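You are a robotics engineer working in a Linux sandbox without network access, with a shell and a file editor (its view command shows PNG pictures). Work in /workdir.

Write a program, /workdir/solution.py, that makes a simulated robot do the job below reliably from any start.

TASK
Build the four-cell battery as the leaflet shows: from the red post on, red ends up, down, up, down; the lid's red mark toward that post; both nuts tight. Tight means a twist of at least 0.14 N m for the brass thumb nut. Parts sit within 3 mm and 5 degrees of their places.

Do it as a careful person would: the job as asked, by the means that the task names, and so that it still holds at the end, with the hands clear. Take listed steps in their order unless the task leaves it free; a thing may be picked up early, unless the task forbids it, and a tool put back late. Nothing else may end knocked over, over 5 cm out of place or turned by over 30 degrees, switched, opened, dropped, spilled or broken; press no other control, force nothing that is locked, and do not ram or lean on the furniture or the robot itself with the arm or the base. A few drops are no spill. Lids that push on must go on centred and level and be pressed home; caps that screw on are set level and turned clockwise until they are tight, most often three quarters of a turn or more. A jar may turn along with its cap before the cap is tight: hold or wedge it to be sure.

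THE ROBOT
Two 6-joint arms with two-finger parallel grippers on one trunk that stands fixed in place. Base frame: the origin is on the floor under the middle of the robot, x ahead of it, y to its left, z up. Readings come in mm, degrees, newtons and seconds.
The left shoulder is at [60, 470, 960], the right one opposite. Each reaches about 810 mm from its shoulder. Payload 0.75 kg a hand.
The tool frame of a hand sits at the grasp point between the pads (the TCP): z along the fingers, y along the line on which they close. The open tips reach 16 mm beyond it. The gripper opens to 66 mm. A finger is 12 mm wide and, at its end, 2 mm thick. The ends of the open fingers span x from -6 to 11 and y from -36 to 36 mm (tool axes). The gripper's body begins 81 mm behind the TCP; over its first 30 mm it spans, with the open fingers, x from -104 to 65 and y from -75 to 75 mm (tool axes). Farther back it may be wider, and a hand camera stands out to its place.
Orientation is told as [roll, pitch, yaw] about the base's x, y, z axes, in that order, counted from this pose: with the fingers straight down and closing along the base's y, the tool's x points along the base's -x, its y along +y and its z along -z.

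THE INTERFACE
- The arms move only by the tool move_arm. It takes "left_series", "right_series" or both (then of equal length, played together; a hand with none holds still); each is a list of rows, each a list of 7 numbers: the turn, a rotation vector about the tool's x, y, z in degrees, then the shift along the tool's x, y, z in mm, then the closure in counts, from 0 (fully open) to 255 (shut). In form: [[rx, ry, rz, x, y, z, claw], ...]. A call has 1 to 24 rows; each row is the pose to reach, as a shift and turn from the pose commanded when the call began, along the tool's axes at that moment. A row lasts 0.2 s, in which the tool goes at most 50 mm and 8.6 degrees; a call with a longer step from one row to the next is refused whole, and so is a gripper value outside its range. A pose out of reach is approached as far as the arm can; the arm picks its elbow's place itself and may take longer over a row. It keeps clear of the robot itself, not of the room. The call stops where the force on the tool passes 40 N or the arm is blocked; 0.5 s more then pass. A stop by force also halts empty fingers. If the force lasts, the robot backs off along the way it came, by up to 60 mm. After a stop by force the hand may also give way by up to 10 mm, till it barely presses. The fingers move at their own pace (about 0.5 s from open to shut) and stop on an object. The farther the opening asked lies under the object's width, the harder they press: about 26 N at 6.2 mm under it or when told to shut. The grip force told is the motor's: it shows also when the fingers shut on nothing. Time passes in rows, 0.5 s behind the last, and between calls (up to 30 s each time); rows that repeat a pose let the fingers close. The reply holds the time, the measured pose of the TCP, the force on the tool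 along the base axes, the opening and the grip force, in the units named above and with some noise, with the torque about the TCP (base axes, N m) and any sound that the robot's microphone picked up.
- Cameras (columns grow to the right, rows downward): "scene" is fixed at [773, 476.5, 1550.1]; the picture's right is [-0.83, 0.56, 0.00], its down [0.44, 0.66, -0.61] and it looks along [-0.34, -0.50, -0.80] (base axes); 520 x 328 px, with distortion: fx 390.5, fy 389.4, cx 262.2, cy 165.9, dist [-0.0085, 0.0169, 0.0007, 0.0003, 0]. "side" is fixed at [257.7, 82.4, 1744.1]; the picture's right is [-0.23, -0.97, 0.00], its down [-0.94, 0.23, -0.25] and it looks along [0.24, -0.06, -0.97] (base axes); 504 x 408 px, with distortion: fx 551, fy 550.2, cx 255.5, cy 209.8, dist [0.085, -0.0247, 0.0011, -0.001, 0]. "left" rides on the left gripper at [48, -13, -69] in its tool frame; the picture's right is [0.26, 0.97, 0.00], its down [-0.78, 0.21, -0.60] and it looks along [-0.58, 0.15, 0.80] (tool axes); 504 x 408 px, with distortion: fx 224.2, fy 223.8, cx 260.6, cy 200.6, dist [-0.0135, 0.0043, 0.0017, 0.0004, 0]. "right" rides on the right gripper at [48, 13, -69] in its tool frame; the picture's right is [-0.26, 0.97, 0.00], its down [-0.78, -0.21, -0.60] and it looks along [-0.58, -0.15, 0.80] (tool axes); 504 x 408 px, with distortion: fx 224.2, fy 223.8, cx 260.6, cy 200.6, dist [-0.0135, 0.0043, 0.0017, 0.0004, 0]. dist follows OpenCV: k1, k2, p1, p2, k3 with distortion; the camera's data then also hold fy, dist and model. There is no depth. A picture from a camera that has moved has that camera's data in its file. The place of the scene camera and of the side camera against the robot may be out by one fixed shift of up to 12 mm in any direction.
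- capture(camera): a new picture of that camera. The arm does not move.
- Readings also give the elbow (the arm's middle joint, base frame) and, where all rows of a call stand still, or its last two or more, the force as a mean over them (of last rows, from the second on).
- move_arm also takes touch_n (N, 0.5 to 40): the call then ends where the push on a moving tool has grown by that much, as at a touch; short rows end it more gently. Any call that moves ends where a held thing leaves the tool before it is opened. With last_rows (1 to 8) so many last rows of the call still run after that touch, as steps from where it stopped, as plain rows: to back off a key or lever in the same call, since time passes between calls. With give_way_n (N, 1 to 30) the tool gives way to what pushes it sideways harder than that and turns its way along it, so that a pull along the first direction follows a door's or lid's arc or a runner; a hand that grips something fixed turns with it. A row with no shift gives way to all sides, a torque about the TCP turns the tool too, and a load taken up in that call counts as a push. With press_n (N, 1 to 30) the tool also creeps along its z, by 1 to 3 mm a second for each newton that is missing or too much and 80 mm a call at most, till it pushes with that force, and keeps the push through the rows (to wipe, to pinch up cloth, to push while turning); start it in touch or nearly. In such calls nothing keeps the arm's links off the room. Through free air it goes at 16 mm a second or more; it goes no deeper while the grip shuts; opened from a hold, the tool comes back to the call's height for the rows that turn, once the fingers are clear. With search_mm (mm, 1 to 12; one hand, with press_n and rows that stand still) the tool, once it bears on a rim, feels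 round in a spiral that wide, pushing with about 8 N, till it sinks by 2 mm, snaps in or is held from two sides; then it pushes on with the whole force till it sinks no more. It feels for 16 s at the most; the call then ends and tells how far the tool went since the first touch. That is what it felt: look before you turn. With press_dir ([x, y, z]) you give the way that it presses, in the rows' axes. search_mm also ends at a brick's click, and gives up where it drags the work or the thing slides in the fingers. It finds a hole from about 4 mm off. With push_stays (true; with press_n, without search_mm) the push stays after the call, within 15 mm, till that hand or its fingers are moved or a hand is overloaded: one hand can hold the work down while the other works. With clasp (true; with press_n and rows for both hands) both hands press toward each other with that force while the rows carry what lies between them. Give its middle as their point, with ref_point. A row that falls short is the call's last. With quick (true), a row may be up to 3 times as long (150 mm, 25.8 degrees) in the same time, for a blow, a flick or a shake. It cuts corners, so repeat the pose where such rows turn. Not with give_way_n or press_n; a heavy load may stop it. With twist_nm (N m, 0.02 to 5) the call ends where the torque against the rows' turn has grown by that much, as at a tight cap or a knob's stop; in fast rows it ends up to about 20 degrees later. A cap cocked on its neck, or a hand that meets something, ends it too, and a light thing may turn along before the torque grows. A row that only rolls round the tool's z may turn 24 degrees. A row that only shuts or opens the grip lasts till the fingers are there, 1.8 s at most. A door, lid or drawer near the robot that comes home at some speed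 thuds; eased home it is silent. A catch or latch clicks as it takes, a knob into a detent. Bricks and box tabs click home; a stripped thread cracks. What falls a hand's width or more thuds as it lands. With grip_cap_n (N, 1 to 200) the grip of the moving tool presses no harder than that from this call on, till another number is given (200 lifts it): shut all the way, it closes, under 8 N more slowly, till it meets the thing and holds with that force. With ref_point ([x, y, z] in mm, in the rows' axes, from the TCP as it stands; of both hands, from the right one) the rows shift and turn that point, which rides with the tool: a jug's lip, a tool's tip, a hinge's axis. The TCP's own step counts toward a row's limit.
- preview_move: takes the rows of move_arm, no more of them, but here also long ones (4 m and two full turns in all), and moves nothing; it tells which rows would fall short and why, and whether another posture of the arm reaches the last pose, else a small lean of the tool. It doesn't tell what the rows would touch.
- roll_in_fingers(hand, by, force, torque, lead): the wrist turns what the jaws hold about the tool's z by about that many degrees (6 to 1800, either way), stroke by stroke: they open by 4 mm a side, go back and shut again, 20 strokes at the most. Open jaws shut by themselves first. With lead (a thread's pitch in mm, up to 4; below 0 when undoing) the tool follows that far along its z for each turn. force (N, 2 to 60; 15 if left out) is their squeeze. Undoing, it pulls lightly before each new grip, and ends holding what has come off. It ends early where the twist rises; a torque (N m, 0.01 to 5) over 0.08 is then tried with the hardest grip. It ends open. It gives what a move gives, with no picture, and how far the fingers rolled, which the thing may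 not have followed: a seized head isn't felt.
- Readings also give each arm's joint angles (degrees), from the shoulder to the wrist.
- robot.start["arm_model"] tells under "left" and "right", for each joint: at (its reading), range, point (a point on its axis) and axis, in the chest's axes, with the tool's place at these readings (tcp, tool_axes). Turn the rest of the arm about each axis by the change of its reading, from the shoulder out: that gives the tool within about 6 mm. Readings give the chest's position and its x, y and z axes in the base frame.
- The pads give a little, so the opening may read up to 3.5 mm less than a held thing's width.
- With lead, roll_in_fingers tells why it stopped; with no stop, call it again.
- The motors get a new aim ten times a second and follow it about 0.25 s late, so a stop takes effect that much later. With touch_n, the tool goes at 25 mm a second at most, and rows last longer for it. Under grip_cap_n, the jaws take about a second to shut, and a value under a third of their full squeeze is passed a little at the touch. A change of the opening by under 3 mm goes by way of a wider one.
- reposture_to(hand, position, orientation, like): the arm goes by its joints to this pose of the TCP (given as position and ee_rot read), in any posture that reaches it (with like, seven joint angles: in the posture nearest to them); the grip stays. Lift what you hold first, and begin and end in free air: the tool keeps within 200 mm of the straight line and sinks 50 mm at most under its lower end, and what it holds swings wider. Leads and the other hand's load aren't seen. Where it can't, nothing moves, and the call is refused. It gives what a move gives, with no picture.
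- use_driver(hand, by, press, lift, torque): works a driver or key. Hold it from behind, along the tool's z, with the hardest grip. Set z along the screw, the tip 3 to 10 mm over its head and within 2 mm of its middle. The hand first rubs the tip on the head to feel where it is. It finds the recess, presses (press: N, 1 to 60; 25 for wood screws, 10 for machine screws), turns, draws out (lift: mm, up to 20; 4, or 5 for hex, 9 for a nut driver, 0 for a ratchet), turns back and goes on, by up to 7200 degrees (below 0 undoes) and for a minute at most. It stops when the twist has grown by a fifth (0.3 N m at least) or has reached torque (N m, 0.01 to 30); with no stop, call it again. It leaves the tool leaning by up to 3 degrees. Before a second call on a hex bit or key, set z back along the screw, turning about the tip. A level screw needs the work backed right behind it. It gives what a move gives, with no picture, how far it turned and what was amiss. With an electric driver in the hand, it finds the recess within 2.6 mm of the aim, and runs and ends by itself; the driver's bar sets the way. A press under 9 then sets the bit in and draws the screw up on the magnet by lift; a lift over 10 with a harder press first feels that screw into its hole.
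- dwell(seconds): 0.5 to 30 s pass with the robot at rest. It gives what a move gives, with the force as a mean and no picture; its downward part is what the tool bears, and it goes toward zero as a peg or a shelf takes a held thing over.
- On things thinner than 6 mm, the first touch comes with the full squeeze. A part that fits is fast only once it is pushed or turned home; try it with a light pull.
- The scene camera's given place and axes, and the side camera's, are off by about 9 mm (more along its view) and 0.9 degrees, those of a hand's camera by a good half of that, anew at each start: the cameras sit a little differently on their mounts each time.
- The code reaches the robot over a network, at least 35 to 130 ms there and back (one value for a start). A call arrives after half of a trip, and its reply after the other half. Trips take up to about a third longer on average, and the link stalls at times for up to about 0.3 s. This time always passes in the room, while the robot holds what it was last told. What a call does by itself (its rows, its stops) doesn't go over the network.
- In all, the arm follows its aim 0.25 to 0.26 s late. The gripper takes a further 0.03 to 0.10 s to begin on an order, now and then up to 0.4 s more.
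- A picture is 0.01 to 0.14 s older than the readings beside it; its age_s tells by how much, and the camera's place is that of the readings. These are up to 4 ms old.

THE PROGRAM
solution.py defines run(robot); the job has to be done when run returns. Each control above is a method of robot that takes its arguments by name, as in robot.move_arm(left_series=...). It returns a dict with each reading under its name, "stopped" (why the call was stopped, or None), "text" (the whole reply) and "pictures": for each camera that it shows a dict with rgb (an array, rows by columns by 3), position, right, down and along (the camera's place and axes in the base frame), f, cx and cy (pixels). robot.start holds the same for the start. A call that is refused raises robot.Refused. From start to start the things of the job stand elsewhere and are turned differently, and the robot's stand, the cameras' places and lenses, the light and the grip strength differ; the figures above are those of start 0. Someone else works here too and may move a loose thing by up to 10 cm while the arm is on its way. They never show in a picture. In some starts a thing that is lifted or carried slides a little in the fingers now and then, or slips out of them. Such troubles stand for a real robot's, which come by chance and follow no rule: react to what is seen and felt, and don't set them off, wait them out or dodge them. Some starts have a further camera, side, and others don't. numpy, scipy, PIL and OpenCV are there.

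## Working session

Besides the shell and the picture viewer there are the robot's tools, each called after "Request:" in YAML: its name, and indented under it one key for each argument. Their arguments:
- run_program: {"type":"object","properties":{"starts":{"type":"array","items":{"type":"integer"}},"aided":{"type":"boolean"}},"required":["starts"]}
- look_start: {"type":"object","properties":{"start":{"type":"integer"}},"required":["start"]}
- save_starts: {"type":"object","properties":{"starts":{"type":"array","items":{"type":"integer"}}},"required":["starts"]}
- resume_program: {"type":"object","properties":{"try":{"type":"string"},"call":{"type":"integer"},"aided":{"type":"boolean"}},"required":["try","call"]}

Start 0 reads:
time: 0.0
left_position: [381.2, 168.7, 975.5]
left_ee_rot: [0.7, 0.7, -0.2]
left_force: [-0.4, -0.2, 0.1]
left_wrist_torque: [0.01, 0.02, -0.03]
left_opening: 66.0
left_gripper_force: 0.0
left_joint angles: [43.2, 17.8, 0.0, 82.2, -0.1, 81.0, 43.0]
left_elbow: [168.2, 368.1, 1227.0]
right_position: [384.1, -160.6, 975.7]
right_ee_rot: [-0.5, 0.7, 0.3]
right_force: [-0.7, 0.5, 0.2]
right_wrist_torque: [0.0, 0.02, -0.01]
right_opening: 66.0
right_gripper_force: 0.0
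right_joint angles: [43.6, 19.2, 0.0, 80.1, 0.1, 81.6, 43.3]
right_elbow: [172.2, -363.0, 1224.0]
chest position: [0.1, 0.1, 960.2]
chest axes: [[1.0, -0.0002, 0.0], [0.0002, 1.0, 0.0], [0.0, 0.0, 1.0]]
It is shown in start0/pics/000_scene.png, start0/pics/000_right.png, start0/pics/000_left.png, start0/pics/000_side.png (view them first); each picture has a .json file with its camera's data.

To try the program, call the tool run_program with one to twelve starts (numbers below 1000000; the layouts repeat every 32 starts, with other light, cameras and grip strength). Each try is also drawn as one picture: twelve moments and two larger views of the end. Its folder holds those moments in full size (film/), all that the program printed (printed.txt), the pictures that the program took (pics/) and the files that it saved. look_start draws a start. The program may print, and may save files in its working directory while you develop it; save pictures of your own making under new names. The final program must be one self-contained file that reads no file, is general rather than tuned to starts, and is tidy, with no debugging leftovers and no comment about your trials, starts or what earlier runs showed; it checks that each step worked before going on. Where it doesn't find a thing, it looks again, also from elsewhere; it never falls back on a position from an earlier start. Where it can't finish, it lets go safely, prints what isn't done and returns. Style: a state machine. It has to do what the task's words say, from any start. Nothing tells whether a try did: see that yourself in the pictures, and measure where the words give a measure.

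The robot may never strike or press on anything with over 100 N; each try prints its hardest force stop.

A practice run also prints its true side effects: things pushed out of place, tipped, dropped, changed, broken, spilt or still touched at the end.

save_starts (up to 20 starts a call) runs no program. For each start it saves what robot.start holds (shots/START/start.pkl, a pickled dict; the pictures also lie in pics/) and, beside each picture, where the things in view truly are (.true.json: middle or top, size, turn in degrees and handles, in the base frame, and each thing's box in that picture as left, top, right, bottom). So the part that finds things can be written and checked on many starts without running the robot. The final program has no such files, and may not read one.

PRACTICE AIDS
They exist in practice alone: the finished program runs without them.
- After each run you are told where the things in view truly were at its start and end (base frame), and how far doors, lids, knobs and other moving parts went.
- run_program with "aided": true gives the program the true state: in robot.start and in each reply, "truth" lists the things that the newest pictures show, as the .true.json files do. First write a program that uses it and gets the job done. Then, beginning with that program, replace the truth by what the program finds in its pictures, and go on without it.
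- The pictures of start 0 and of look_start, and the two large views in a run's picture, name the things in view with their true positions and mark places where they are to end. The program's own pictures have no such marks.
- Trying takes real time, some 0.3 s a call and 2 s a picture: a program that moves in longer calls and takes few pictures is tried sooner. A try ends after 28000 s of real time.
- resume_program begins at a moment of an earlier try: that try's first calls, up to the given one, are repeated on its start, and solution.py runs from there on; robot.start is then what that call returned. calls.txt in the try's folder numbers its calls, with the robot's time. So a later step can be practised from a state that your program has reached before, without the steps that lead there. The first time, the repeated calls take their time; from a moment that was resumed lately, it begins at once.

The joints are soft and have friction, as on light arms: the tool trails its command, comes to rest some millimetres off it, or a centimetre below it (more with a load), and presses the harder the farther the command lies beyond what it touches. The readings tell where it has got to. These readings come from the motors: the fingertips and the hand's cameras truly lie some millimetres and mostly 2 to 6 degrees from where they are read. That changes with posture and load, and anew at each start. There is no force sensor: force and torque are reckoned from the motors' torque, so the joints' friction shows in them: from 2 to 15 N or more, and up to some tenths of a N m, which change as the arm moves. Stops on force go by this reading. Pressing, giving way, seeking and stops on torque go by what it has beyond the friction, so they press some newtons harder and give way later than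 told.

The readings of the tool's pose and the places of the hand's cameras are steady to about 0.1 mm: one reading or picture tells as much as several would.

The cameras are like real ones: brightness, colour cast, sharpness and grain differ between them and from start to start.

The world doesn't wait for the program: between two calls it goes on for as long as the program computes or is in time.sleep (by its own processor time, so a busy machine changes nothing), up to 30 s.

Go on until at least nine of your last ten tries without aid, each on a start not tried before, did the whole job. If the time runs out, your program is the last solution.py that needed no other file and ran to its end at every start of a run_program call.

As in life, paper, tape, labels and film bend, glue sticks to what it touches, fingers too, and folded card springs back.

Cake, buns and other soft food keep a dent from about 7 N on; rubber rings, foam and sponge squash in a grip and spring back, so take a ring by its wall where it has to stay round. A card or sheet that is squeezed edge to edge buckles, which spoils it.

```bash
cd /workdir; ls -laR . | head -50; nproc; free -g; python3 -c "import cv2, scipy, numpy; print(cv2.__version__, scipy.__version__, numpy.__version__)"; pip list 2>/dev/null
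```

```text
.:
total 16
drwxr-xr-x  4 agent agent 4096 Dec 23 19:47 .
drwxr-xr-x 22 root  root  4096 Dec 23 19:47 ..
drwxr-xr-x  2 agent agent 4096 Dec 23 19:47 pics
drwxr-xr-x  3 agent agent 4096 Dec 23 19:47 start0

./pics:
total 8
drwxr-xr-x 2 agent agent 4096 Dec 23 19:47 .
drwxr-xr-x 4 agent agent 4096 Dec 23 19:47 ..

./start0:
total 12
drwxr-xr-x 3 agent agent 4096 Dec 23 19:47 .
drwxr-xr-x 4 agent agent 4096 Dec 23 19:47 ..
drwxr-xr-x 2 agent agent 4096 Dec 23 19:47 pics

./start0/pics:
total 1144
drwxr-xr-x 2 agent agent   4096 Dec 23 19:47 .
drwxr-xr-x 3 agent agent   4096 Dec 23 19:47 ..
-rw-r--r-- 1 agent agent    273 Jan  1  1970 000_left.json
-rw-r--r-- 1 agent agent 312579 Jan  1  1970 000_left.png
-rw-r--r-- 1 agent agent    277 Jan  1  1970 000_right.json
-rw-r--r-- 1 agent agent 261484 Jan  1  1970 000_right.png
-rw-r--r-- 1 agent agent    273 Jan  1  1970 000_scene.json
-rw-r--r-- 1 agent agent 246399 Jan  1  1970 000_scene.png
-rw-r--r-- 1 agent agent    273 Jan  1  1970 000_side.json
-rw-r--r-- 1 agent agent 318688 Jan  1  1970 000_side.png
2
               total        used        free      shared  buff/cache   available
Mem:               3           0           3           0           0           3
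Swap:              0           0           0
4.12.0 1.16.1 2.3.5
```

View /workdir/start0/pics/000_scene.png

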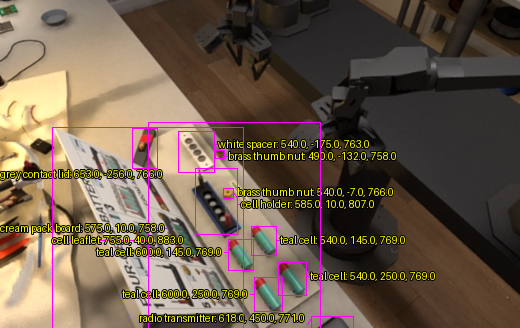

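View /workdir/start0/pics/000_side.png

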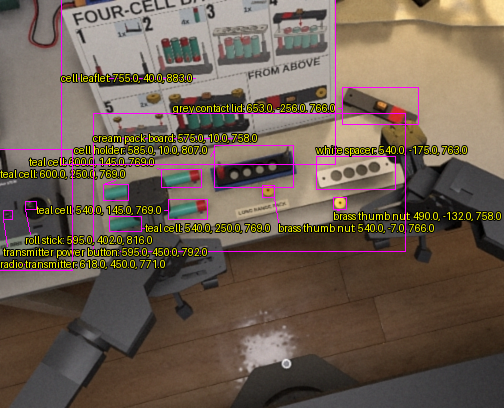

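View /workdir/start0/pics/000_left.png

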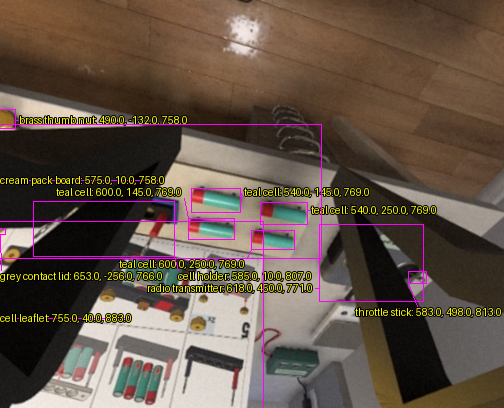

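View /workdir/start0/pics/000_right.png

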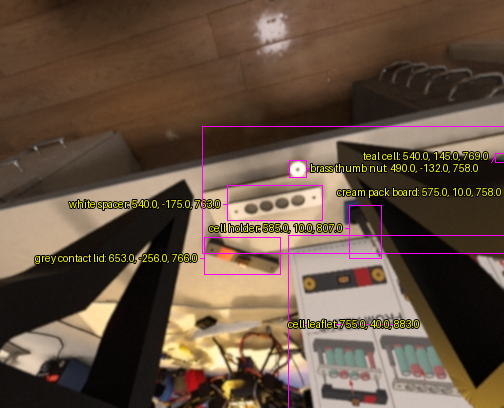

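Request:
save_starts:
  starts: [0,1,2,3,4,5,6,7,8,9,10,11,12,13,14,15]

```text
shots/0: start.pkl, pics/000_scene.true.json, pics/000_right.true.json, pics/000_left.true.json, pics/000_side.true.json
shots/1: start.pkl, pics/000_scene.true.json, pics/000_right.true.json, pics/000_left.true.json, pics/000_side.true.json
shots/2: start.pkl, pics/000_scene.true.json, pics/000_right.true.json, pics/000_left.true.json, pics/000_side.true.json
shots/3: start.pkl, pics/000_scene.true.json, pics/000_right.true.json, pics/000_left.true.json, pics/000_side.true.json
shots/4: start.pkl, pics/000_scene.true.json, pics/000_right.true.json, pics/000_left.true.json, pics/000_side.true.json
shots/5: start.pkl, pics/000_scene.true.json, pics/000_right.true.json, pics/000_left.true.json, pics/000_side.true.json
shots/6: start.pkl, pics/000_scene.true.json, pics/000_right.true.json, pics/000_left.true.json, pics/000_side.true.json
shots/7: start.pkl, pics/000_scene.true.json, pics/000_right.true.json, pics/000_left.true.json, pics/000_side.true.json
shots/8: start.pkl, pics/000_scene.true.json, pics/000_right.true.json, pics/000_left.true.json, pics/000_side.true.json
shots/9: start.pkl, pics/000_scene.true.json, pics/000_right.true.json, pics/000_left.true.json, pics/000_side.true.json
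shots/10: start.pkl, pics/000_scene.true.json, pics/000_right.true.json, pics/000_left.true.json, pics/000_side.true.json
shots/11: start.pkl, pics/000_scene.true.json, pics/000_right.true.json, pics/000_left.true.json, pics/000_side.true.json
shots/12: start.pkl, pics/000_scene.true.json, pics/000_right.true.json, pics/000_left.true.json, pics/000_side.true.json
shots/13: start.pkl, pics/000_scene.true.json, pics/000_right.true.json, pics/000_left.true.json, pics/000_side.true.json
shots/14: start.pkl, pics/000_scene.true.json, pics/000_right.true.json, pics/000_left.true.json, pics/000_side.true.json
shots/15: start.pkl, pics/000_scene.true.json, pics/000_right.true.json, pics/000_left.true.json, pics/000_side.true.json
```

```bash
cd /workdir; cat start0/pics/*.json; ls shots shots/0 shots/0/pics
```

```text
{"position": [335.9, 156.1, 1044.7], "right": [-0.2521, 0.9676, 0.0153], "down": [0.7834, 0.1948, 0.5903], "along": [0.5681, 0.1609, -0.807], "f": 224.2, "cx": 260.6, "cy": 200.6, "fy": 223.8, "dist": [-0.0135, 0.0043, 0.0017, 0.0004, 0], "model": "radial", "age_s": 0.024}{"position": [336.7, -146.9, 1044.6], "right": [0.2521, 0.9676, -0.0116], "down": [0.7832, -0.1969, 0.5898], "along": [0.5685, -0.1578, -0.8074], "f": 224.2, "cx": 260.6, "cy": 200.6, "fy": 223.8, "dist": [-0.0135, 0.0043, 0.0017, 0.0004, 0], "model": "radial", "age_s": 0.022}{"position": [773.0, 476.5, 1550.1], "right": [-0.8301, 0.5576, 0.0], "down": [0.4436, 0.6603, -0.606], "along": [-0.3379, -0.5031, -0.7954], "f": 390.5, "cx": 262.2, "cy": 165.9, "fy": 389.4, "dist": [-0.0085, 0.0169, 0.0007, 0.0003, 0], "model": "radial", "age_s": 0.042}{"position": [257.7, 82.4, 1744.1], "right": [-0.2346, -0.9721, 0.0], "down": [-0.9418, 0.2273, -0.2475], "along": [0.2406, -0.0581, -0.9689], "f": 551.0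, "cx": 255.5, "cy": 209.8, "fy": 550.2, "dist": [0.085, -0.0247, 0.0011, -0.001, 0], "model": "radial", "age_s": 0.042}shots:
0
1
10
11
12
13
14
15
2
3
4
5
6
7
8
9

shots/0:
pics
start.pkl

shots/0/pics:
000_left.json
000_left.png
000_left.true.json
000_right.json
000_right.png
000_right.true.json
000_scene.json
000_scene.png
000_scene.true.json
000_side.json
000_side.png
000_side.true.json
```

Request:
save_starts:
  starts: [16,17,18,19,20,21,22,23,24,25,26,27,28,29,30,31]

```text
shots/16: start.pkl, pics/000_scene.true.json, pics/000_right.true.json, pics/000_left.true.json, pics/000_side.true.json
shots/17: start.pkl, pics/000_scene.true.json, pics/000_right.true.json, pics/000_left.true.json, pics/000_side.true.json
shots/18: start.pkl, pics/000_scene.true.json, pics/000_right.true.json, pics/000_left.true.json, pics/000_side.true.json
shots/19: start.pkl, pics/000_scene.true.json, pics/000_right.true.json, pics/000_left.true.json, pics/000_side.true.json
shots/20: start.pkl, pics/000_scene.true.json, pics/000_right.true.json, pics/000_left.true.json, pics/000_side.true.json
shots/21: start.pkl, pics/000_scene.true.json, pics/000_right.true.json, pics/000_left.true.json, pics/000_side.true.json
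shots/22: start.pkl, pics/000_scene.true.json, pics/000_right.true.json, pics/000_left.true.json, pics/000_side.true.json
shots/23: start.pkl, pics/000_scene.true.json, pics/000_right.true.json, pics/000_left.true.json, pics/000_side.true.json
shots/24: start.pkl, pics/000_scene.true.json, pics/000_right.true.json, pics/000_left.true.json, pics/000_side.true.json
shots/25: start.pkl, pics/000_scene.true.json, pics/000_right.true.json, pics/000_left.true.json, pics/000_side.true.json
shots/26: start.pkl, pics/000_scene.true.json, pics/000_right.true.json, pics/000_left.true.json, pics/000_side.true.json
shots/27: start.pkl, pics/000_scene.true.json, pics/000_right.true.json, pics/000_left.true.json, pics/000_side.true.json
shots/28: start.pkl, pics/000_scene.true.json, pics/000_right.true.json, pics/000_left.true.json, pics/000_side.true.json
shots/29: start.pkl, pics/000_scene.true.json, pics/000_right.true.json, pics/000_left.true.json, pics/000_side.true.json
shots/30: start.pkl, pics/000_scene.true.json, pics/000_right.true.json, pics/000_left.true.json, pics/000_side.true.json
shots/31: start.pkl, pics/000_scene.true.json, pics/000_right.true.json, pics/000_left.true.json, pics/000_side.true.json
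```

```bash
cd /workdir; cat shots/0/pics/000_side.true.json; echo; python3 -c "
import pickle
s=pickle.load(open('shots/0/start.pkl','rb'))
for k,v in s.items():
    if k=='pictures':
        for c,p in v.items(): print(c,{a:(b if a!='rgb' else b.shape) for a,b in p.items()})
    else: print(k,repr(v))
"
```

```text
{"time_s": 0.0, "things": [{"name": "teal cell", "centre": [540.0, 250.0, 769.0], "size": [21.0, 21.0, 70.0], "yaw": 0.0, "tilt": 90, "foot_top_z": [759.0, 780.0], "box": [109, 216, 141, 231]}, {"name": "teal cell", "centre": [540.0, 145.0, 769.0], "size": [21.0, 21.0, 70.0], "yaw": 0.0, "tilt": 90, "foot_top_z": [759.0, 780.0], "box": [168, 199, 207, 219]}, {"name": "teal cell", "centre": [600.0, 250.0, 769.0], "size": [21.0, 21.0, 70.0], "yaw": 0.0, "tilt": 90, "foot_top_z": [759.0, 780.0], "box": [103, 184, 128, 200]}, {"name": "teal cell", "centre": [600.0, 145.0, 769.0], "size": [21.0, 21.0, 70.0], "yaw": 0.0, "tilt": 90, "foot_top_z": [759.0, 780.0], "box": [161, 169, 201, 187]}, {"name": "white spacer", "centre": [540.0, -175.0, 763.0], "size": [144.0, 32.0, 8.0], "yaw": -90.0, "tilt": 0, "foot_top_z": [759.0, 767.0], "box": [316, 156, 395, 189]}, {"name": "grey contact lid", "centre": [653.0, -256.0, 766.0], "size": [144.0, 32.0, 30.0], "yaw": 51.0, "tilt": 2, "foot_top_z": [750.0, 783.0], "box": [342, 87, 418, 124]}, {"name": "brass thumb nut", "centre": [490.0, -132.0, 758.0], "size": [22.0, 21.0, 14.0], "yaw": 54.0, "tilt": 16, "foot_top_z": [747.0, 769.0], "box": [333, 197, 346, 209]}, {"name": "brass thumb nut", "centre": [540.0, -7.0, 766.0], "size": [22.0, 21.0, 14.0], "yaw": -42.0, "tilt": 0, "foot_top_z": [759.0, 773.0], "box": [262, 185, 274, 197]}, {"name": "cell holder", "centre": [585.0, 10.0, 807.0], "size": [144.0, 32.0, 96.0], "yaw":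 -90.0, "tilt": 0, "foot_top_z": [759.0, 855.0], "box": [214, 145, 293, 187]}, {"name": "cream pack board", "centre": [575.0, 10.0, 758.0], "size": [580.0, 150.0, 17.0], "yaw": -90.0, "tilt": 0, "foot_top_z": [750.0, 767.0], "box": [93, 113, 405, 251]}, {"name": "roll stick", "centre": [595.0, 402.0, 816.0], "handles": [[595.0, 402.0, 821.0]], "moves": "turns", "axis": [1.0, 0.0, 0.0], "pivot": [595.0, 402.0, 788.0], "now": -0.0, "shut_open": [-25.0, 25.0], "box": [25, 201, 36, 209]}, {"name": "transmitter power button", "centre": [595.0, 450.0, 792.0], "handles": [[595.0, 450.0, 794.0]], "moves": "slides", "axis": [0.0, 0.0, -1.0], "now": -0.0, "shut_open": [0.0, 2.0], "box": [3, 210, 12, 219]}, {"name": "radio transmitter", "centre": [618.0, 450.0, 771.0], "size": [180.0, 215.0, 42.0], "yaw": -90.0, "tilt": 0, "foot_top_z": [750.0, 792.0], "box": [-7, 149, 72, 270]}, {"name": "cell leaflet", "centre": [755.0, 40.0, 883.0], "size": [420.0, 193.0, 265.0], "yaw": -90.0, "tilt": 0, "foot_top_z": [750.0, 1015.0], "box": [61, -3, 335, 164]}, {"name": "throttle stick", "centre": [583.0, 498.0, 813.0], "handles": [[581.0, 498.0, 818.0]], "moves": "turns", "axis": [0.0, 1.0, 0.0], "pivot": [595.0, 498.0, 788.0], "now": -25.0, "shut_open": [-25.0, 25.0]}]}
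stopped None
text 'time: 0.0\nleft_position: [381.2, 168.7, 975.5]\nleft_ee_rot: [0.7, 0.7, -0.2]\nleft_force: [-0.4, -0.2, 0.1]\nleft_wrist_torque: [0.01, 0.02, -0.03]\nleft_opening: 66.0\nleft_gripper_force: 0.0\nleft_joint angles: [43.2, 17.8, 0.0, 82.2, -0.1, 81.0, 43.0]\nleft_elbow: [168.2, 368.1, 1227.0]\nright_position: [384.1, -160.6, 975.7]\nright_ee_rot: [-0.5, 0.7, 0.3]\nright_force: [-0.7, 0.5, 0.2]\nright_wrist_torque: [0.0, 0.02, -0.01]\nright_opening: 66.0\nright_gripper_force: 0.0\nright_joint angles: [43.6, 19.2, 0.0, 80.1, 0.1, 81.6, 43.3]\nright_elbow: [172.2, -363.0, 1224.0]\nchest position: [0.1, 0.1, 960.2]\nchest axes: [[1.0, -0.0002, 0.0], [0.0002, 1.0, 0.0], [0.0, 0.0, 1.0]]'
time 0.0
left_position [381.2, 168.7, 975.5]
left_ee_rot [0.7, 0.7, -0.2]
left_force [-0.4, -0.2, 0.1]
left_wrist_torque [0.01, 0.02, -0.03]
left_opening 66.0
left_gripper_force 0.0
left_joint angles [43.2, 17.8, 0.0, 82.2, -0.1, 81.0, 43.0]
left_elbow [168.2, 368.1, 1227.0]
right_position [384.1, -160.6, 975.7]
right_ee_rot [-0.5, 0.7, 0.3]
right_force [-0.7, 0.5, 0.2]
right_wrist_torque [0.0, 0.02, -0.01]
right_opening 66.0
right_gripper_force 0.0
right_joint angles [43.6, 19.2, 0.0, 80.1, 0.1, 81.6, 43.3]
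right_elbow [172.2, -363.0, 1224.0]
chest position [0.1, 0.1, 960.2]
chest axes [[1.0, -0.0002, 0.0], [0.0002, 1.0, 0.0], [0.0, 0.0, 1.0]]
scene {'position': array([ 773. ,  476.5, 1550.1]), 'right': array([-0.8301,  0.5576,  0.    ]), 'down': array([ 0.4436,  0.6603, -0.606 ]), 'along': array([-0.3379, -0.5031, -0.7954]), 'f': 390.5, 'cx': 262.2, 'cy': 165.9, 'fy': 389.4, 'dist': array([-0.0085,  0.0169,  0.0007,  0.0003,  0.    ]), 'model': 'radial', 'age_s': 0.042, 'rgb': (328, 520, 3)}
right {'position': array([ 336.7, -146.9, 1044.6]), 'right': array([ 0.2521,  0.9676, -0.0116]), 'down': array([ 0.7832, -0.1969,  0.5898]), 'along': array([ 0.5685, -0.1578, -0.8074]), 'f': 224.2, 'cx': 260.6, 'cy': 200.6, 'fy': 223.8, 'dist': array([-0.0135,  0.0043,  0.0017,  0.0004,  0.    ]), 'model': 'radial', 'age_s': 0.022, 'rgb': (408, 504, 3)}
left {'position': array([ 335.9,  156.1, 1044.7]), 'right': array([-0.2521,  0.9676,  0.0153]), 'down': array([0.7834, 0.1948, 0.5903]), 'along': array([ 0.5681,  0.1609, -0.807 ]), 'f': 224.2, 'cx': 260.6, 'cy': 200.6, 'fy': 223.8, 'dist': array([-0.0135,  0.0043,  0.0017,  0.0004,  0.    ]), 'model': 'radial', 'age_s': 0.024, 'rgb': (408, 504, 3)}
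side {'position': array([ 257.7,   82.4, 1744.1]), 'right': array([-0.2346, -0.9721,  0.    ]), 'down': array([-0.9418,  0.2273, -0.2475]), 'along': array([ 0.2406, -0.0581, -0.9689]), 'f': 551.0, 'cx': 255.5, 'cy': 209.8, 'fy': 550.2, 'dist': array([ 0.085 , -0.0247,  0.0011, -0.001 ,  0.    ]), 'model': 'radial', 'age_s': 0.042, 'rgb': (408, 504, 3)}
arm_model {'left': {'at': [43.18, 17.81, 0.0, 82.23, -0.07, 80.97, 42.96], 'range': [[-175.0, 175.0], [-104.0, 70.0], [0.0, 0.0], [2.0, 178.0], [-175.0, 175.0], [-105.0, 126.0], [-175.0, 175.0]], 'point': [[60.0, 470.0, -48.0], [60.0, 470.0, 0.0], [60.0, 470.0, 0.0], [168.3, 368.4, 267.4], [311.9, 233.6, 232.5], [383.7, 166.2, 215.1], [382.4, 167.6, 110.4]], 'axis': [[0.0, 0.0, -1.0], [0.6843, 0.7292, 0.0], [0.0, 0.0, 0.0], [0.6843, 0.7292, 0.0], [-0.718, 0.6739, 0.1744], [0.6845, 0.729, 0.0012], [0.0121, -0.013, 0.9998]], 'slides': [False, False, False, False, False, False, False], 'tcp': [381.3, 168.8, 15.4], 'tool_axes': [[-0.9999, 0.0032, 0.0114], [0.0034, 0.9999, 0.0129], [-0.0113, 0.013, -0.9999]]}, 'right': {'at': [43.63, 19.23, 0.0, 80.06, 0.12, 81.55, 43.29], 'range': [[-175.0, 175.0], [-104.0, 70.0], [0.0, 0.0], [2.0, 178.0], [-175.0, 175.0], [-105.0, 126.0], [-175.0, 175.0]], 'point': [[60.0, -470.0, -48.1], [60.0, -470.0, 0.0], [60.0, -470.0, 0.0], [172.2, -363.0, 263.6], [315.1, -226.8, 231.4], [386.5, -158.8, 215.2], [385.3, -159.7, 110.5]], 'axis': [[0.0, 0.0, 1.0], [-0.69, 0.7238, 0.0], [0.0, 0.0, 0.0], [-0.69, 0.7238, 0.0], [0.7143, 0.6809, -0.1615], [-0.6897, 0.7241, 0.0021], [-0.0122, -0.0087, -0.9999]], 'slides': [False, False, False, False, False, False, False], 'tcp': [384.2, -160.5, 15.5], 'tool_axes': [[-0.9999, -0.0047, 0.0114], [-0.0048, 1.0, -0.0086], [-0.0114, -0.0087, -0.9999]]}}
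```

```bash
cd /workdir; mkdir -p dev; cat > dev/list.py <<'E'
import json,glob,pickle
for s in range(32):
    seen={}
    for f in glob.glob(f'shots/{s}/pics/*.true.json'):
        for t in json.load(open(f))['things']:
            seen[(t['name'],tuple(t['centre']))]=t
    st=pickle.load(open(f'shots/{s}/start.pkl','rb'))
    print('START',s,list(st['pictures']),st['left_position'],st['right_position'],st['chest position'])
    for k in sorted(seen):
        t=seen[k]
        if 'size' in t: print('   ',t['name'],t['centre'],t['size'],t['yaw'],t['tilt'],t['foot_top_z'])
E
python3 dev/list.py | head -220
```

```text
START 0 ['scene', 'right', 'left', 'side'] [381.2, 168.7, 975.5] [384.1, -160.6, 975.7] [0.1, 0.1, 960.2]
    brass thumb nut [490.0, -132.0, 758.0] [22.0, 21.0, 14.0] 54.0 16 [747.0, 769.0]
    brass thumb nut [540.0, -7.0, 766.0] [22.0, 21.0, 14.0] -42.0 0 [759.0, 773.0]
    cell holder [585.0, 10.0, 807.0] [144.0, 32.0, 96.0] -90.0 0 [759.0, 855.0]
    cell leaflet [755.0, 40.0, 883.0] [420.0, 193.0, 265.0] -90.0 0 [750.0, 1015.0]
    cream pack board [575.0, 10.0, 758.0] [580.0, 150.0, 17.0] -90.0 0 [750.0, 767.0]
    grey contact lid [653.0, -256.0, 766.0] [144.0, 32.0, 30.0] 51.0 2 [750.0, 783.0]
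    radio transmitter [618.0, 450.0, 771.0] [180.0, 215.0, 42.0] -90.0 0 [750.0, 792.0]
    teal cell [540.0, 145.0, 769.0] [21.0, 21.0, 70.0] 0.0 90 [759.0, 780.0]
    teal cell [540.0, 250.0, 769.0] [21.0, 21.0, 70.0] 0.0 90 [759.0, 780.0]
    teal cell [600.0, 145.0, 769.0] [21.0, 21.0, 70.0] 0.0 90 [759.0, 780.0]
    teal cell [600.0, 250.0, 769.0] [21.0, 21.0, 70.0] 0.0 90 [759.0, 780.0]
    white spacer [540.0, -175.0, 763.0] [144.0, 32.0, 8.0] -90.0 0 [759.0, 767.0]
START 1 ['scene', 'right', 'left', 'side'] [387.2, 153.8, 975.5] [322.6, -143.2, 1001.3] [-0.1, 0.0, 959.9]
    brass thumb nut [374.0, -28.0, 757.0] [22.0, 21.0, 14.0] 163.0 0 [750.0, 764.0]
    brass thumb nut [423.0, -101.0, 766.0] [22.0, 21.0, 14.0] 73.0 0 [759.0, 773.0]
    cell holder [485.0, -90.0, 807.0] [144.0, 32.0, 96.0] -90.0 0 [759.0, 855.0]
    cell leaflet [655.0, -60.0, 883.0] [420.0, 193.0, 265.0] -90.0 0 [750.0, 1015.0]
    cream pack board [475.0, -90.0, 758.0] [580.0, 150.0, 17.0] -90.0 0 [750.0, 767.0]
    grey contact lid [510.0, -275.0, 774.0] [144.0, 32.0, 30.0] -90.0 0 [759.0, 789.0]
    radio transmitter [518.0, 350.0, 771.0] [180.0, 215.0, 42.0] -90.0 0 [750.0, 792.0]
    teal cell [440.0, 45.0, 769.0] [21.0, 21.0, 70.0] 0.0 90 [759.0, 780.0]
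    teal cell [440.0, 150.0, 769.0] [21.0, 21.0, 70.0] 0.0 90 [759.0, 780.0]
    teal cell [500.0, 45.0, 769.0] [21.0, 21.0, 70.0] 0.0 90 [759.0, 780.0]
    teal cell [500.0, 150.0, 769.0] [21.0, 21.0, 70.0] 0.0 90 [759.0, 780.0]
    white spacer [440.0, -275.0, 763.0] [144.0, 32.0, 8.0] -90.0 0 [759.0, 767.0]
START 2 ['scene', 'right', 'left', 'side'] [339.1, 96.2, 995.4] [409.1, -248.9, 1016.0] [0.0, 0.1, 960.0]
    brass thumb nut [372.0, -101.0, 757.0] [22.0, 21.0, 14.0] 156.0 0 [750.0, 764.0]
    brass thumb nut [411.0, -130.0, 766.0] [22.0, 21.0, 14.0] 165.0 0 [759.0, 773.0]
    cell holder [485.0, -90.0, 807.0] [144.0, 32.0, 96.0] -90.0 0 [759.0, 855.0]
    cell leaflet [674.0, 16.0, 883.0] [420.0, 193.0, 265.0] -95.0 0 [750.0, 1015.0]
    cream pack board [475.0, -90.0, 758.0] [580.0, 150.0, 17.0] -90.0 0 [750.0, 767.0]
    grey contact lid [510.0, -275.0, 774.0] [144.0, 32.0, 30.0] -90.0 0 [759.0, 789.0]
    radio transmitter [517.0, 350.0, 771.0] [180.0, 215.0, 42.0] -90.0 0 [750.0, 792.0]
    red propeller nut [786.0, -279.0, 947.0] [13.0, 11.0, 18.0] -90.0 0 [938.0, 956.0]
    teal cell [440.0, 45.0, 769.0] [21.0, 21.0, 70.0] 0.0 90 [759.0, 780.0]
    teal cell [440.0, 150.0, 769.0] [21.0, 21.0, 70.0] 0.0 90 [759.0, 780.0]
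    teal cell [500.0, 45.0, 769.0] [21.0, 21.0, 70.0] 0.0 90 [759.0, 780.0]
    teal cell [500.0, 150.0, 769.0] [21.0, 21.0, 70.0] 0.0 90 [759.0, 780.0]
    white spacer [415.0, -275.0, 763.0] [144.0, 32.0, 8.0] -70.0 0 [759.0, 767.0]
START 3 ['scene', 'right', 'left', 'side'] [352.5, 223.9, 998.5] [323.3, -140.0, 1059.0] [0.0, -0.2, 959.9]
    brass thumb nut [340.0, -180.0, 758.0] [22.0, 21.0, 14.0] 34.0 17 [747.0, 769.0]
    brass thumb nut [478.0, 5.0, 766.0] [22.0, 21.0, 14.0] -26.0 0 [759.0, 773.0]
    cell holder [435.0, -40.0, 807.0] [144.0, 32.0, 96.0] -90.0 0 [759.0, 855.0]
    cell leaflet [606.0, -6.0, 883.0] [420.0, 193.0, 265.0] -90.0 0 [750.0, 1015.0]
    cream pack board [425.0, -40.0, 758.0] [580.0, 150.0, 17.0] -90.0 0 [750.0, 767.0]
    grey contact lid [460.0, -225.0, 774.0] [144.0, 32.0, 30.0] -90.0 0 [759.0, 789.0]
    radio transmitter [467.0, 400.0, 771.0] [180.0, 215.0, 42.0] -90.0 0 [750.0, 792.0]
    red propeller nut [736.0, -229.0, 947.0] [13.0, 11.0, 18.0] -90.0 0 [938.0, 956.0]
    teal cell [390.0, 95.0, 769.0] [21.0, 21.0, 70.0] 0.0 90 [759.0, 780.0]
    teal cell [390.0, 200.0, 769.0] [21.0, 21.0, 70.0] 0.0 90 [759.0, 780.0]
    teal cell [450.0, 95.0, 769.0] [21.0, 21.0, 70.0] 0.0 90 [759.0, 780.0]
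    teal cell [450.0, 200.0, 769.0] [21.0, 21.0, 70.0] 0.0 90 [759.0, 780.0]
    white spacer [390.0, -225.0, 763.0] [144.0, 32.0, 8.0] -90.0 0 [759.0, 767.0]
START 4 ['scene', 'right', 'left', 'side'] [334.5, 110.5, 1030.0] [315.7, -158.7, 1045.8] [-0.2, -0.1, 959.9]
    brass thumb nut [388.0, -184.0, 757.0] [22.0, 21.0, 14.0] 62.0 0 [750.0, 764.0]
    brass thumb nut [530.0, -154.0, 766.0] [22.0, 21.0, 14.0] 163.0 0 [759.0, 773.0]
    cell holder [485.0, -40.0, 807.0] [144.0, 32.0, 96.0] -90.0 0 [759.0, 855.0]
    cell leaflet [655.0, -10.0, 883.0] [420.0, 193.0, 265.0] -90.0 0 [750.0, 1015.0]
    cream pack board [475.0, -40.0, 758.0] [580.0, 150.0, 17.0] -90.0 0 [750.0, 767.0]
    grey contact lid [539.0, -313.0, 770.0] [144.0, 32.0, 30.0] -93.0 4 [750.0, 790.0]
    radio transmitter [517.0, 400.0, 771.0] [180.0, 215.0, 42.0] -90.0 0 [750.0, 792.0]
    teal cell [440.0, 95.0, 769.0] [21.0, 21.0, 70.0] 0.0 90 [759.0, 780.0]
    teal cell [440.0, 200.0, 769.0] [21.0, 21.0, 70.0] 0.0 90 [759.0, 780.0]
    teal cell [500.0, 95.0, 769.0] [21.0, 21.0, 70.0] 0.0 90 [759.0, 780.0]
    teal cell [500.0, 200.0, 769.0] [21.0, 21.0, 70.0] 0.0 90 [759.0, 780.0]
    white spacer [440.0, -225.0, 763.0] [144.0, 32.0, 8.0] -90.0 0 [759.0, 767.0]
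START 5 ['scene', 'right', 'left', 'side'] [262.7, 121.6, 1079.8] [382.2, -165.6, 975.6] [0.0, -0.0, 960.0]
    brass thumb nut [401.0, 89.0, 766.0] [22.0, 21.0, 14.0] 115.0 0 [759.0, 773.0]
    brass thumb nut [453.0, -167.0, 766.0] [22.0, 21.0, 14.0] 61.0 0 [759.0, 773.0]
    cell holder [485.0, -40.0, 807.0] [144.0, 32.0, 96.0] -90.0 0 [759.0, 855.0]
    cell leaflet [655.0, -10.0, 883.0] [420.0, 193.0, 265.0] -90.0 0 [750.0, 1015.0]
    cream pack board [475.0, -40.0, 758.0] [580.0, 150.0, 17.0] -90.0 0 [750.0, 767.0]
    grey contact lid [510.0, -225.0, 774.0] [144.0, 32.0, 30.0] -90.0 0 [759.0, 789.0]
    teal cell [440.0, 95.0, 769.0] [21.0, 21.0, 70.0] 0.0 90 [759.0, 780.0]
    teal cell [440.0, 200.0, 769.0] [21.0, 21.0, 70.0] 0.0 90 [759.0, 780.0]
    teal cell [500.0, 95.0, 769.0] [21.0, 21.0, 70.0] 0.0 90 [759.0, 780.0]
    teal cell [500.0, 200.0, 769.0] [21.0, 21.0, 70.0] 0.0 90 [759.0, 780.0]
    white spacer [412.0, -299.0, 763.0] [144.0, 32.0, 8.0] -106.0 0 [759.0, 767.0]
START 6 ['scene', 'right', 'left', 'side'] [323.3, 265.6, 1103.2] [351.6, -28.3, 1001.6] [-0.1, 0.0, 960.1]
    brass thumb nut [439.0, -113.0, 757.0] [22.0, 21.0, 14.0] 67.0 0 [750.0, 764.0]
    brass thumb nut [484.0, 75.0, 766.0] [22.0, 21.0, 14.0] -119.0 0 [759.0, 773.0]
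    cell holder [535.0, 60.0, 807.0] [144.0, 32.0, 96.0] -90.0 0 [759.0, 855.0]
    cell leaflet [705.0, 90.0, 883.0] [420.0, 193.0, 265.0] -90.0 0 [750.0, 1015.0]
    cream pack board [525.0, 60.0, 758.0] [580.0, 150.0, 17.0] -90.0 0 [750.0, 767.0]
    grey contact lid [560.0, -125.0, 774.0] [144.0, 32.0, 30.0] -90.0 0 [759.0, 789.0]
    teal cell [490.0, 195.0, 769.0] [21.0, 21.0, 70.0] 0.0 90 [759.0, 780.0]
    teal cell [490.0, 300.0, 769.0] [21.0, 21.0, 70.0] 0.0 90 [759.0, 780.0]
    teal cell [550.0, 195.0, 769.0] [21.0, 21.0, 70.0] 0.0 90 [759.0, 780.0]
    teal cell [550.0, 300.0, 769.0] [21.0, 21.0, 70.0] 0.0 90 [759.0, 780.0]
    white spacer [490.0, -125.0, 763.0] [144.0, 32.0, 8.0] -90.0 0 [759.0, 767.0]
START 7 ['scene', 'right', 'left', 'side'] [378.5, 243.6, 1054.5] [267.8, -108.2, 1079.2] [0.0, -0.0, 960.1]
    brass thumb nut [422.0, -133.0, 757.0] [22.0, 21.0, 14.0] -89.0 0 [750.0, 764.0]
    brass thumb nut [491.0, 10.0, 766.0] [22.0, 21.0, 14.0] 76.0 0 [759.0, 773.0]
    cell holder [535.0, 10.0, 807.0] [144.0, 32.0, 96.0] -90.0 0 [759.0, 855.0]
    cell leaflet [705.0, 40.0, 883.0] [420.0, 193.0, 265.0] -90.0 0 [750.0, 1015.0]
    cream pack board [525.0, 10.0, 758.0] [580.0, 150.0, 17.0] -90.0 0 [750.0, 767.0]
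    grey contact lid [560.0, -175.0, 774.0] [144.0, 32.0, 30.0] -90.0 0 [759.0, 789.0]
    radio transmitter [568.0, 450.0, 771.0] [180.0, 215.0, 42.0] -90.0 0 [750.0, 792.0]
    teal cell [490.0, 145.0, 769.0] [21.0, 21.0, 70.0] 0.0 90 [759.0, 780.0]
    teal cell [490.0, 250.0, 769.0] [21.0, 21.0, 70.0] 0.0 90 [759.0, 780.0]
    teal cell [550.0, 145.0, 769.0] [21.0, 21.0, 70.0] 0.0 90 [759.0, 780.0]
    teal cell [550.0, 250.0, 769.0] [21.0, 21.0, 70.0] 0.0 90 [759.0, 780.0]
    white spacer [488.0, -199.0, 763.0] [144.0, 32.0, 8.0] 113.0 0 [759.0, 767.0]
START 8 ['scene', 'right', 'left', 'side'] [271.5, 98.8, 1081.5] [335.9, -105.9, 1044.2] [0.1, -0.2, 960.0]
    brass thumb nut [388.0, 133.0, 757.0] [22.0, 21.0, 14.0] -13.0 0 [750.0, 764.0]
    brass thumb nut [392.0, -347.0, 760.0] [22.0, 21.0, 14.0] 36.0 59 [745.0, 775.0]
    cell holder [485.0, -90.0, 807.0] [144.0, 32.0, 96.0] -90.0 0 [759.0, 855.0]
    cell leaflet [655.0, -60.0, 883.0] [420.0, 193.0, 265.0] -90.0 0 [750.0, 1015.0]
    cream pack board [475.0, -90.0, 758.0] [580.0, 150.0, 17.0] -90.0 0 [750.0, 767.0]
    grey contact lid [510.0, -275.0, 774.0] [144.0, 32.0, 30.0] -90.0 0 [759.0, 789.0]
    radio transmitter [518.0, 350.0, 771.0] [180.0, 215.0, 42.0] -90.0 0 [750.0, 792.0]
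    teal cell [440.0, 45.0, 769.0] [21.0, 21.0, 70.0] 0.0 90 [759.0, 780.0]
    teal cell [440.0, 150.0, 769.0] [21.0, 21.0, 70.0] 0.0 90 [759.0, 780.0]
    teal cell [500.0, 45.0, 769.0] [21.0, 21.0, 70.0] 0.0 90 [759.0, 780.0]
    teal cell [500.0, 150.0, 769.0] [21.0, 21.0, 70.0] 0.0 90 [759.0, 780.0]
    white spacer [406.0, -240.0, 763.0] [144.0, 32.0, 8.0] -109.0 0 [759.0, 767.0]
START 9 ['scene', 'right', 'left', 'side'] [388.7, 150.7, 975.4] [334.1, -111.7, 1018.4] [-0.1, -0.0, 960.0]
    brass thumb nut [429.0, 9.0, 757.0] [22.0, 21.0, 14.0] 110.0 0 [750.0, 764.0]
    brass thumb nut [476.0, -54.0, 766.0] [22.0, 21.0, 14.0] 31.0 0 [759.0, 773.0]
    cell holder [535.0, -40.0, 807.0] [144.0, 32.0, 96.0] -90.0 0 [759.0, 855.0]
    cell leaflet [705.0, -10.0, 883.0] [420.0, 193.0, 265.0] -90.0 0 [750.0, 1015.0]
    cream pack board [525.0, -40.0, 758.0] [580.0, 150.0, 17.0] -90.0 0 [750.0, 767.0]
    grey contact lid [560.0, -225.0, 774.0] [144.0, 32.0, 30.0] -90.0 0 [759.0, 789.0]
    radio transmitter [568.0, 400.0, 771.0] [180.0, 215.0, 42.0] -90.0 0 [750.0, 792.0]
    teal cell [490.0, 95.0, 769.0] [21.0, 21.0, 70.0] 0.0 90 [759.0, 780.0]
    teal cell [490.0, 200.0, 769.0] [21.0, 21.0, 70.0] 0.0 90 [759.0, 780.0]
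    teal cell [550.0, 95.0, 769.0] [21.0, 21.0, 70.0] 0.0 90 [759.0, 780.0]
    teal cell [550.0, 200.0, 769.0] [21.0, 21.0, 70.0] 0.0 90 [759.0, 780.0]
    white spacer [490.0, -225.0, 763.0] [144.0, 32.0, 8.0] -90.0 0 [759.0, 767.0]
START 10 ['scene', 'right', 'left', 'side'] [368.9, 195.5, 1009.6] [349.9, -46.0, 994.8] [0.0, -0.1, 960.0]
    brass thumb nut [473.0, 173.0, 757.0] [22.0, 21.0, 14.0] 178.0 0 [750.0, 764.0]
    brass thumb nut [522.0, 23.0, 766.0] [22.0, 21.0, 14.0] 104.0 0 [759.0, 773.0]
    cell holder [585.0, 10.0, 807.0] [144.0, 32.0, 96.0] -90.0 0 [759.0, 855.0]
    cell leaflet [755.0, 40.0, 883.0] [420.0, 193.0, 265.0] -90.0 0 [750.0, 1015.0]
    cream pack board [575.0, 10.0, 758.0] [580.0, 150.0, 17.0] -90.0 0 [750.0, 767.0]
    grey contact lid [597.0, -152.0, 774.0] [144.0, 32.0, 30.0] 93.0 0 [759.0, 789.0]
    radio transmitter [618.0, 450.0, 771.0] [180.0, 215.0, 42.0] -90.0 0 [750.0, 792.0]
    teal cell [540.0, 145.0, 769.0] [21.0, 21.0, 70.0] 0.0 90 [759.0, 780.0]
    teal cell [540.0, 250.0, 769.0] [21.0, 21.0, 70.0] 0.0 90 [759.0, 780.0]
    teal cell [600.0, 145.0, 769.0] [21.0, 21.0, 70.0] 0.0 90 [759.0, 780.0]
    teal cell [600.0, 250.0, 769.0] [21.0, 21.0, 70.0] 0.0 90 [759.0, 780.0]
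    white spacer [512.0, -201.0, 763.0] [144.0, 32.0, 8.0] 107.0 0 [759.0, 767.0]
START 11 ['scene', 'right', 'left', 'side'] [349.8, 227.5, 1022.1] [341.9, -83.8, 1008.5] [0.0, -0.0, 960.0]
    brass thumb nut [452.0, 38.0, 766.0] [22.0, 21.0, 14.0] -11.0 0 [759.0, 773.0]
    brass thumb nut [609.0, -287.0, 758.0] [22.0, 21.0, 14.0] -65.0 18 [747.0, 769.0]
    cell holder [535.0, -40.0, 807.0] [144.0, 32.0, 96.0] -90.0 0 [759.0, 855.0]
    cell leaflet [705.0, -10.0, 883.0] [420.0, 193.0, 265.0] -90.0 0 [750.0, 1015.0]
    cream pack board [525.0, -40.0, 758.0] [580.0, 150.0, 17.0] -90.0 0 [750.0, 767.0]
    grey contact lid [500.0, -311.0, 774.0] [144.0, 32.0, 30.0] -156.0 0 [759.0, 789.0]
    radio transmitter [567.0, 400.0, 771.0] [180.0, 215.0, 42.0] -90.0 0 [750.0, 792.0]
    teal cell [490.0, 95.0, 769.0] [21.0, 21.0, 70.0] 0.0 90 [759.0, 780.0]
    teal cell [490.0, 200.0, 769.0] [21.0, 21.0, 70.0] 0.0 90 [759.0, 780.0]
    teal cell [550.0, 95.0, 769.0] [21.0, 21.0, 70.0] 0.0 90 [759.0, 780.0]
    teal cell [550.0, 200.0, 769.0] [21.0, 21.0, 70.0] 0.0 90 [759.0, 780.0]
    white spacer [445.0, -164.0, 761.0] [144.0, 32.0, 8.0] -85.0 20 [750.0, 773.0]
START 12 ['scene', 'right', 'left', 'side'] [357.3, 215.4, 1026.7] [334.5, -109.8, 1030.8] [0.0, -0.1, 959.9]
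    brass thumb nut [517.0, -272.0, 766.0] [22.0, 21.0, 14.0] -83.0 0 [759.0, 773.0]
    brass thumb nut [517.0, -143.0, 766.0] [22.0, 21.0, 14.0] -7.0 0 [759.0, 773.0]
    cell holder [535.0, 10.0, 807.0] [144.0, 32.0, 96.0] -90.0 0 [759.0, 855.0]
    cell leaflet [705.0, 40.0, 883.0] [420.0, 193.0, 265.0] -90.0 0 [750.0, 1015.0]
    cream pack board [525.0, 10.0, 758.0] [580.0, 150.0, 17.0] -90.0 0 [750.0, 767.0]
    grey contact lid [560.0, -175.0, 774.0] [144.0, 32.0, 30.0] -90.0 0 [759.0, 789.0]
    radio transmitter [568.0, 450.0, 771.0] [180.0, 215.0, 42.0] -90.0 0 [750.0, 792.0]
    teal cell [490.0, 145.0, 769.0] [21.0, 21.0, 70.0] 0.0 90 [759.0, 780.0]
    teal cell [490.0, 250.0, 769.0] [21.0, 21.0, 70.0] 0.0 90 [759.0, 780.0]
    teal cell [550.0, 145.0, 769.0] [21.0, 21.0, 70.0] 0.0 90 [759.0, 780.0]
    teal cell [550.0, 250.0, 769.0] [21.0, 21.0, 70.0] 0.0 90 [759.0, 780.0]
    white spacer [441.0, -53.0, 761.0] [144.0, 32.0, 8.0] -103.0 13 [750.0, 772.0]
START 13 ['scene', 'right', 'left', 'side'] [328.6, 129.5, 1028.8] [355.6, -218.8, 1019.9] [0.2, -0.0, 959.8]
    brass thumb nut [433.0, -200.0, 757.0] [22.0, 21.0, 14.0] -165.0 0 [750.0, 764.0]
    brass thumb nut [510.0, -194.0, 766.0] [22.0, 21.0, 14.0] 123.0 0 [759.0, 773.0]
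    cell holder [535.0, -90.0, 807.0] [144.0, 32.0, 96.0] -90.0 0 [759.0, 855.0]
    cell leaflet [705.0, -60.0, 883.0] [420.0, 193.0, 265.0] -90.0 0 [750.0, 1015.0]
    cream pack board [525.0, -90.0, 758.0] [580.0, 150.0, 17.0] -90.0 0 [750.0, 767.0]
    grey contact lid [602.0, -365.0, 770.0] [144.0, 32.0, 30.0] -58.0 4 [750.0, 790.0]
    radio transmitter [568.0, 350.0, 771.0] [180.0, 215.0, 42.0] -90.0 0 [750.0, 792.0]
    teal cell [490.0, 45.0, 769.0] [21.0, 21.0, 70.0] 0.0 90 [759.0, 780.0]
    teal cell [490.0, 150.0, 769.0] [21.0, 21.0, 70.0] 0.0 90 [759.0, 780.0]
    teal cell [550.0, 45.0, 769.0] [21.0, 21.0, 70.0] 0.0 90 [759.0, 780.0]
    teal cell [550.0, 150.0, 769.0] [21.0, 21.0, 70.0] 0.0 90 [759.0, 780.0]
    white spacer [489.0, -300.0, 763.0] [144.0, 32.0, 8.0] -96.0 0 [759.0, 767.0]
START 14 ['scene', 'right', 'left', 'side'] [318.2, 153.4, 1056.2] [282.3, -58.7, 1067.8] [-0.0, -0.1, 960.0]
    brass thumb nut [377.0, -49.0, 757.0] [22.0, 21.0, 14.0] -43.0 0 [750.0, 764.0]
    brass thumb nut [611.0, -211.0, 757.0] [22.0, 21.0, 14.0] -18.0 0 [750.0, 764.0]
    cell holder [485.0, 10.0, 807.0] [144.0, 32.0, 96.0] -90.0 0 [759.0, 855.0]
    cell leaflet [655.0, 40.0, 883.0] [420.0, 193.0, 265.0] -90.0 0 [750.0, 1015.0]
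    cream pack board [475.0, 10.0, 758.0] [580.0, 150.0, 17.0] -90.0 0 [750.0, 767.0]
    grey contact lid [518.0, -196.0, 774.0] [144.0, 32.0, 30.0] 83.0 0 [759.0, 789.0]
    radio transmitter [517.0, 450.0, 771.0] [180.0, 215.0, 42.0] -90.0 0 [750.0, 792.0]
    teal cell [440.0, 145.0, 769.0] [21.0, 21.0, 70.0] 0.0 90 [759.0, 780.0]
    teal cell [440.0, 250.0, 769.0] [21.0, 21.0, 70.0] 0.0 90 [759.0, 780.0]
    teal cell [500.0, 145.0, 769.0] [21.0, 21.0, 70.0] 0.0 90 [759.0, 780.0]
    teal cell [500.0, 250.0, 769.0] [21.0, 21.0, 70.0] 0.0 90 [759.0, 780.0]
    white spacer [434.0, -208.0, 763.0] [144.0, 32.0, 8.0] -74.0 0 [759.0, 767.0]
START 15 ['scene', 'right', 'left', 'side'] [427.3, 295.3, 1036.0] [275.9, -84.7, 1063.2] [0.0, 0.0, 959.9]
    brass thumb nut [385.0, 82.0, 757.0] [22.0, 21.0, 14.0] -166.0 0 [750.0, 764.0]
    brass thumb nut [441.0, -6.0, 766.0] [22.0, 21.0, 14.0] 42.0 0 [759.0, 773.0]
    cell holder [485.0, 10.0, 807.0] [144.0, 32.0, 96.0] -90.0 0 [759.0, 855.0]
    cell leaflet [655.0, 40.0, 883.0] [420.0, 193.0, 265.0] -90.0 0 [750.0, 1015.0]
    cream pack board [475.0, 10.0, 758.0] [580.0, 150.0, 17.0] -90.0 0 [750.0, 767.0]
    grey contact lid [510.0, -175.0, 774.0] [144.0, 32.0, 30.0] -90.0 0 [759.0, 789.0]
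    radio transmitter [517.0, 450.0, 771.0] [180.0, 215.0, 42.0] -90.0 0 [750.0, 792.0]
    teal cell [440.0, 145.0, 769.0] [21.0, 21.0, 70.0] 0.0 90 [759.0, 780.0]
    teal cell [440.0, 250.0, 769.0] [21.0, 21.0, 70.0] 0.0 90 [759.0, 780.0]
    teal cell [500.0, 145.0, 769.0] [21.0, 21.0, 70.0] 0.0 90 [759.0, 780.0]
    teal cell [500.0, 250.0, 769.0] [21.0, 21.0, 70.0] 0.0 90 [759.0, 780.0]
    white spacer [428.0, -186.0, 763.0] [144.0, 32.0, 8.0] 73.0 0 [759.0, 767.0]
START 16 ['scene', 'right', 'left', 'side'] [310.6, 168.7, 1045.9] [333.8, -113.5, 1028.4] [0.1, -0.1, 959.8]
    brass thumb nut [413.0, 3.0, 757.0] [22.0, 21.0, 14.0] 81.0 180 [750.0, 764.0]
    brass thumb nut [578.0, 3.0, 766.0] [22.0, 21.0, 14.0] 58.0 0 [759.0, 773.0]
    cell holder [535.0, 10.0, 807.0] [144.0, 32.0, 96.0] -90.0 0 [759.0, 855.0]
    cell leaflet [705.0, 40.0, 883.0] [420.0, 193.0, 265.0] -90.0 0 [750.0, 1015.0]
    cream pack board [525.0, 10.0, 758.0] [580.0, 150.0, 17.0] -90.0 0 [750.0, 767.0]
    grey contact lid [560.0, -175.0, 774.0] [144.0, 32.0, 30.0] -90.0 0 [759.0, 789.0]
    teal cell [490.0, 145.0, 769.0] [21.0, 21.0, 70.0] 0.0 90 [759.0, 780.0]
    teal cell [490.0, 250.0, 769.0] [21.0, 21.0, 70.0] 0.0 90 [759.0, 780.0]
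    teal cell [550.0, 145.0, 769.0] [21.0, 21.0, 70.0] 0.0 90 [759.0, 780.0]
    teal cell [550.0, 250.0, 769.0] [21.0, 21.0, 70.0] 0.0 90 [759.0, 780.0]
    white spacer [467.0, -238.0, 763.0] [144.0, 32.0, 8.0] -127.0 0 [759.0, 767.0]Traceback (most recent call last):
  File "/workdir/dev/list.py", line 11, in <module>
    if 'size' in t: print('   ',t['name'],t['centre'],t['size'],t['yaw'],t['tilt'],t['foot_top_z'])
                    ~~~~~^^^^^^^^^^^^^^^^^^^^^^^^^^^^^^^^^^^^^^^^^^^^^^^^^^^^^^^^^^^^^^^^^^^^^^^^^^
BrokenPipeError: [Errno 32] Broken pipe
```

```bash
cd /workdir; cat > dev/mont.py <<'E'
import cv2,sys,numpy as np
def mont(files,out,cols=3,scale=1.0,labels=None):
    ims=[cv2.imread(f) if isinstance(f,str) else f for f in files]
    ims=[cv2.resize(i,None,fx=scale,fy=scale,interpolation=cv2.INTER_CUBIC) for i in ims]
    h=max(i.shape[0] for i in ims);w=max(i.shape[1] for i in ims)
    rows=(len(ims)+cols-1)//cols
    M=np.zeros((rows*h,cols*w,3),np.uint8)
    for k,i in enumerate(ims):
        r,c=divmod(k,cols)
        M[r*h:r*h+i.shape[0],c*w:c*w+i.shape[1]]=i
        l=labels[k] if labels else (files[k][-24:] if isinstance(files[k],str) else str(k))
        cv2.putText(M,l,(c*w+3,r*h+14),0,0.45,(0,255,255),1)
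    cv2.imwrite(out,M)
if __name__=='__main__':
    mont(sys.argv[4:],sys.argv[1],int(sys.argv[2]),float(sys.argv[3]))
E
python3 dev/mont.py pics/a.png 2 2 shots/0/pics/000_{scene,side,left,right}.png
```

```text
(no output)
```

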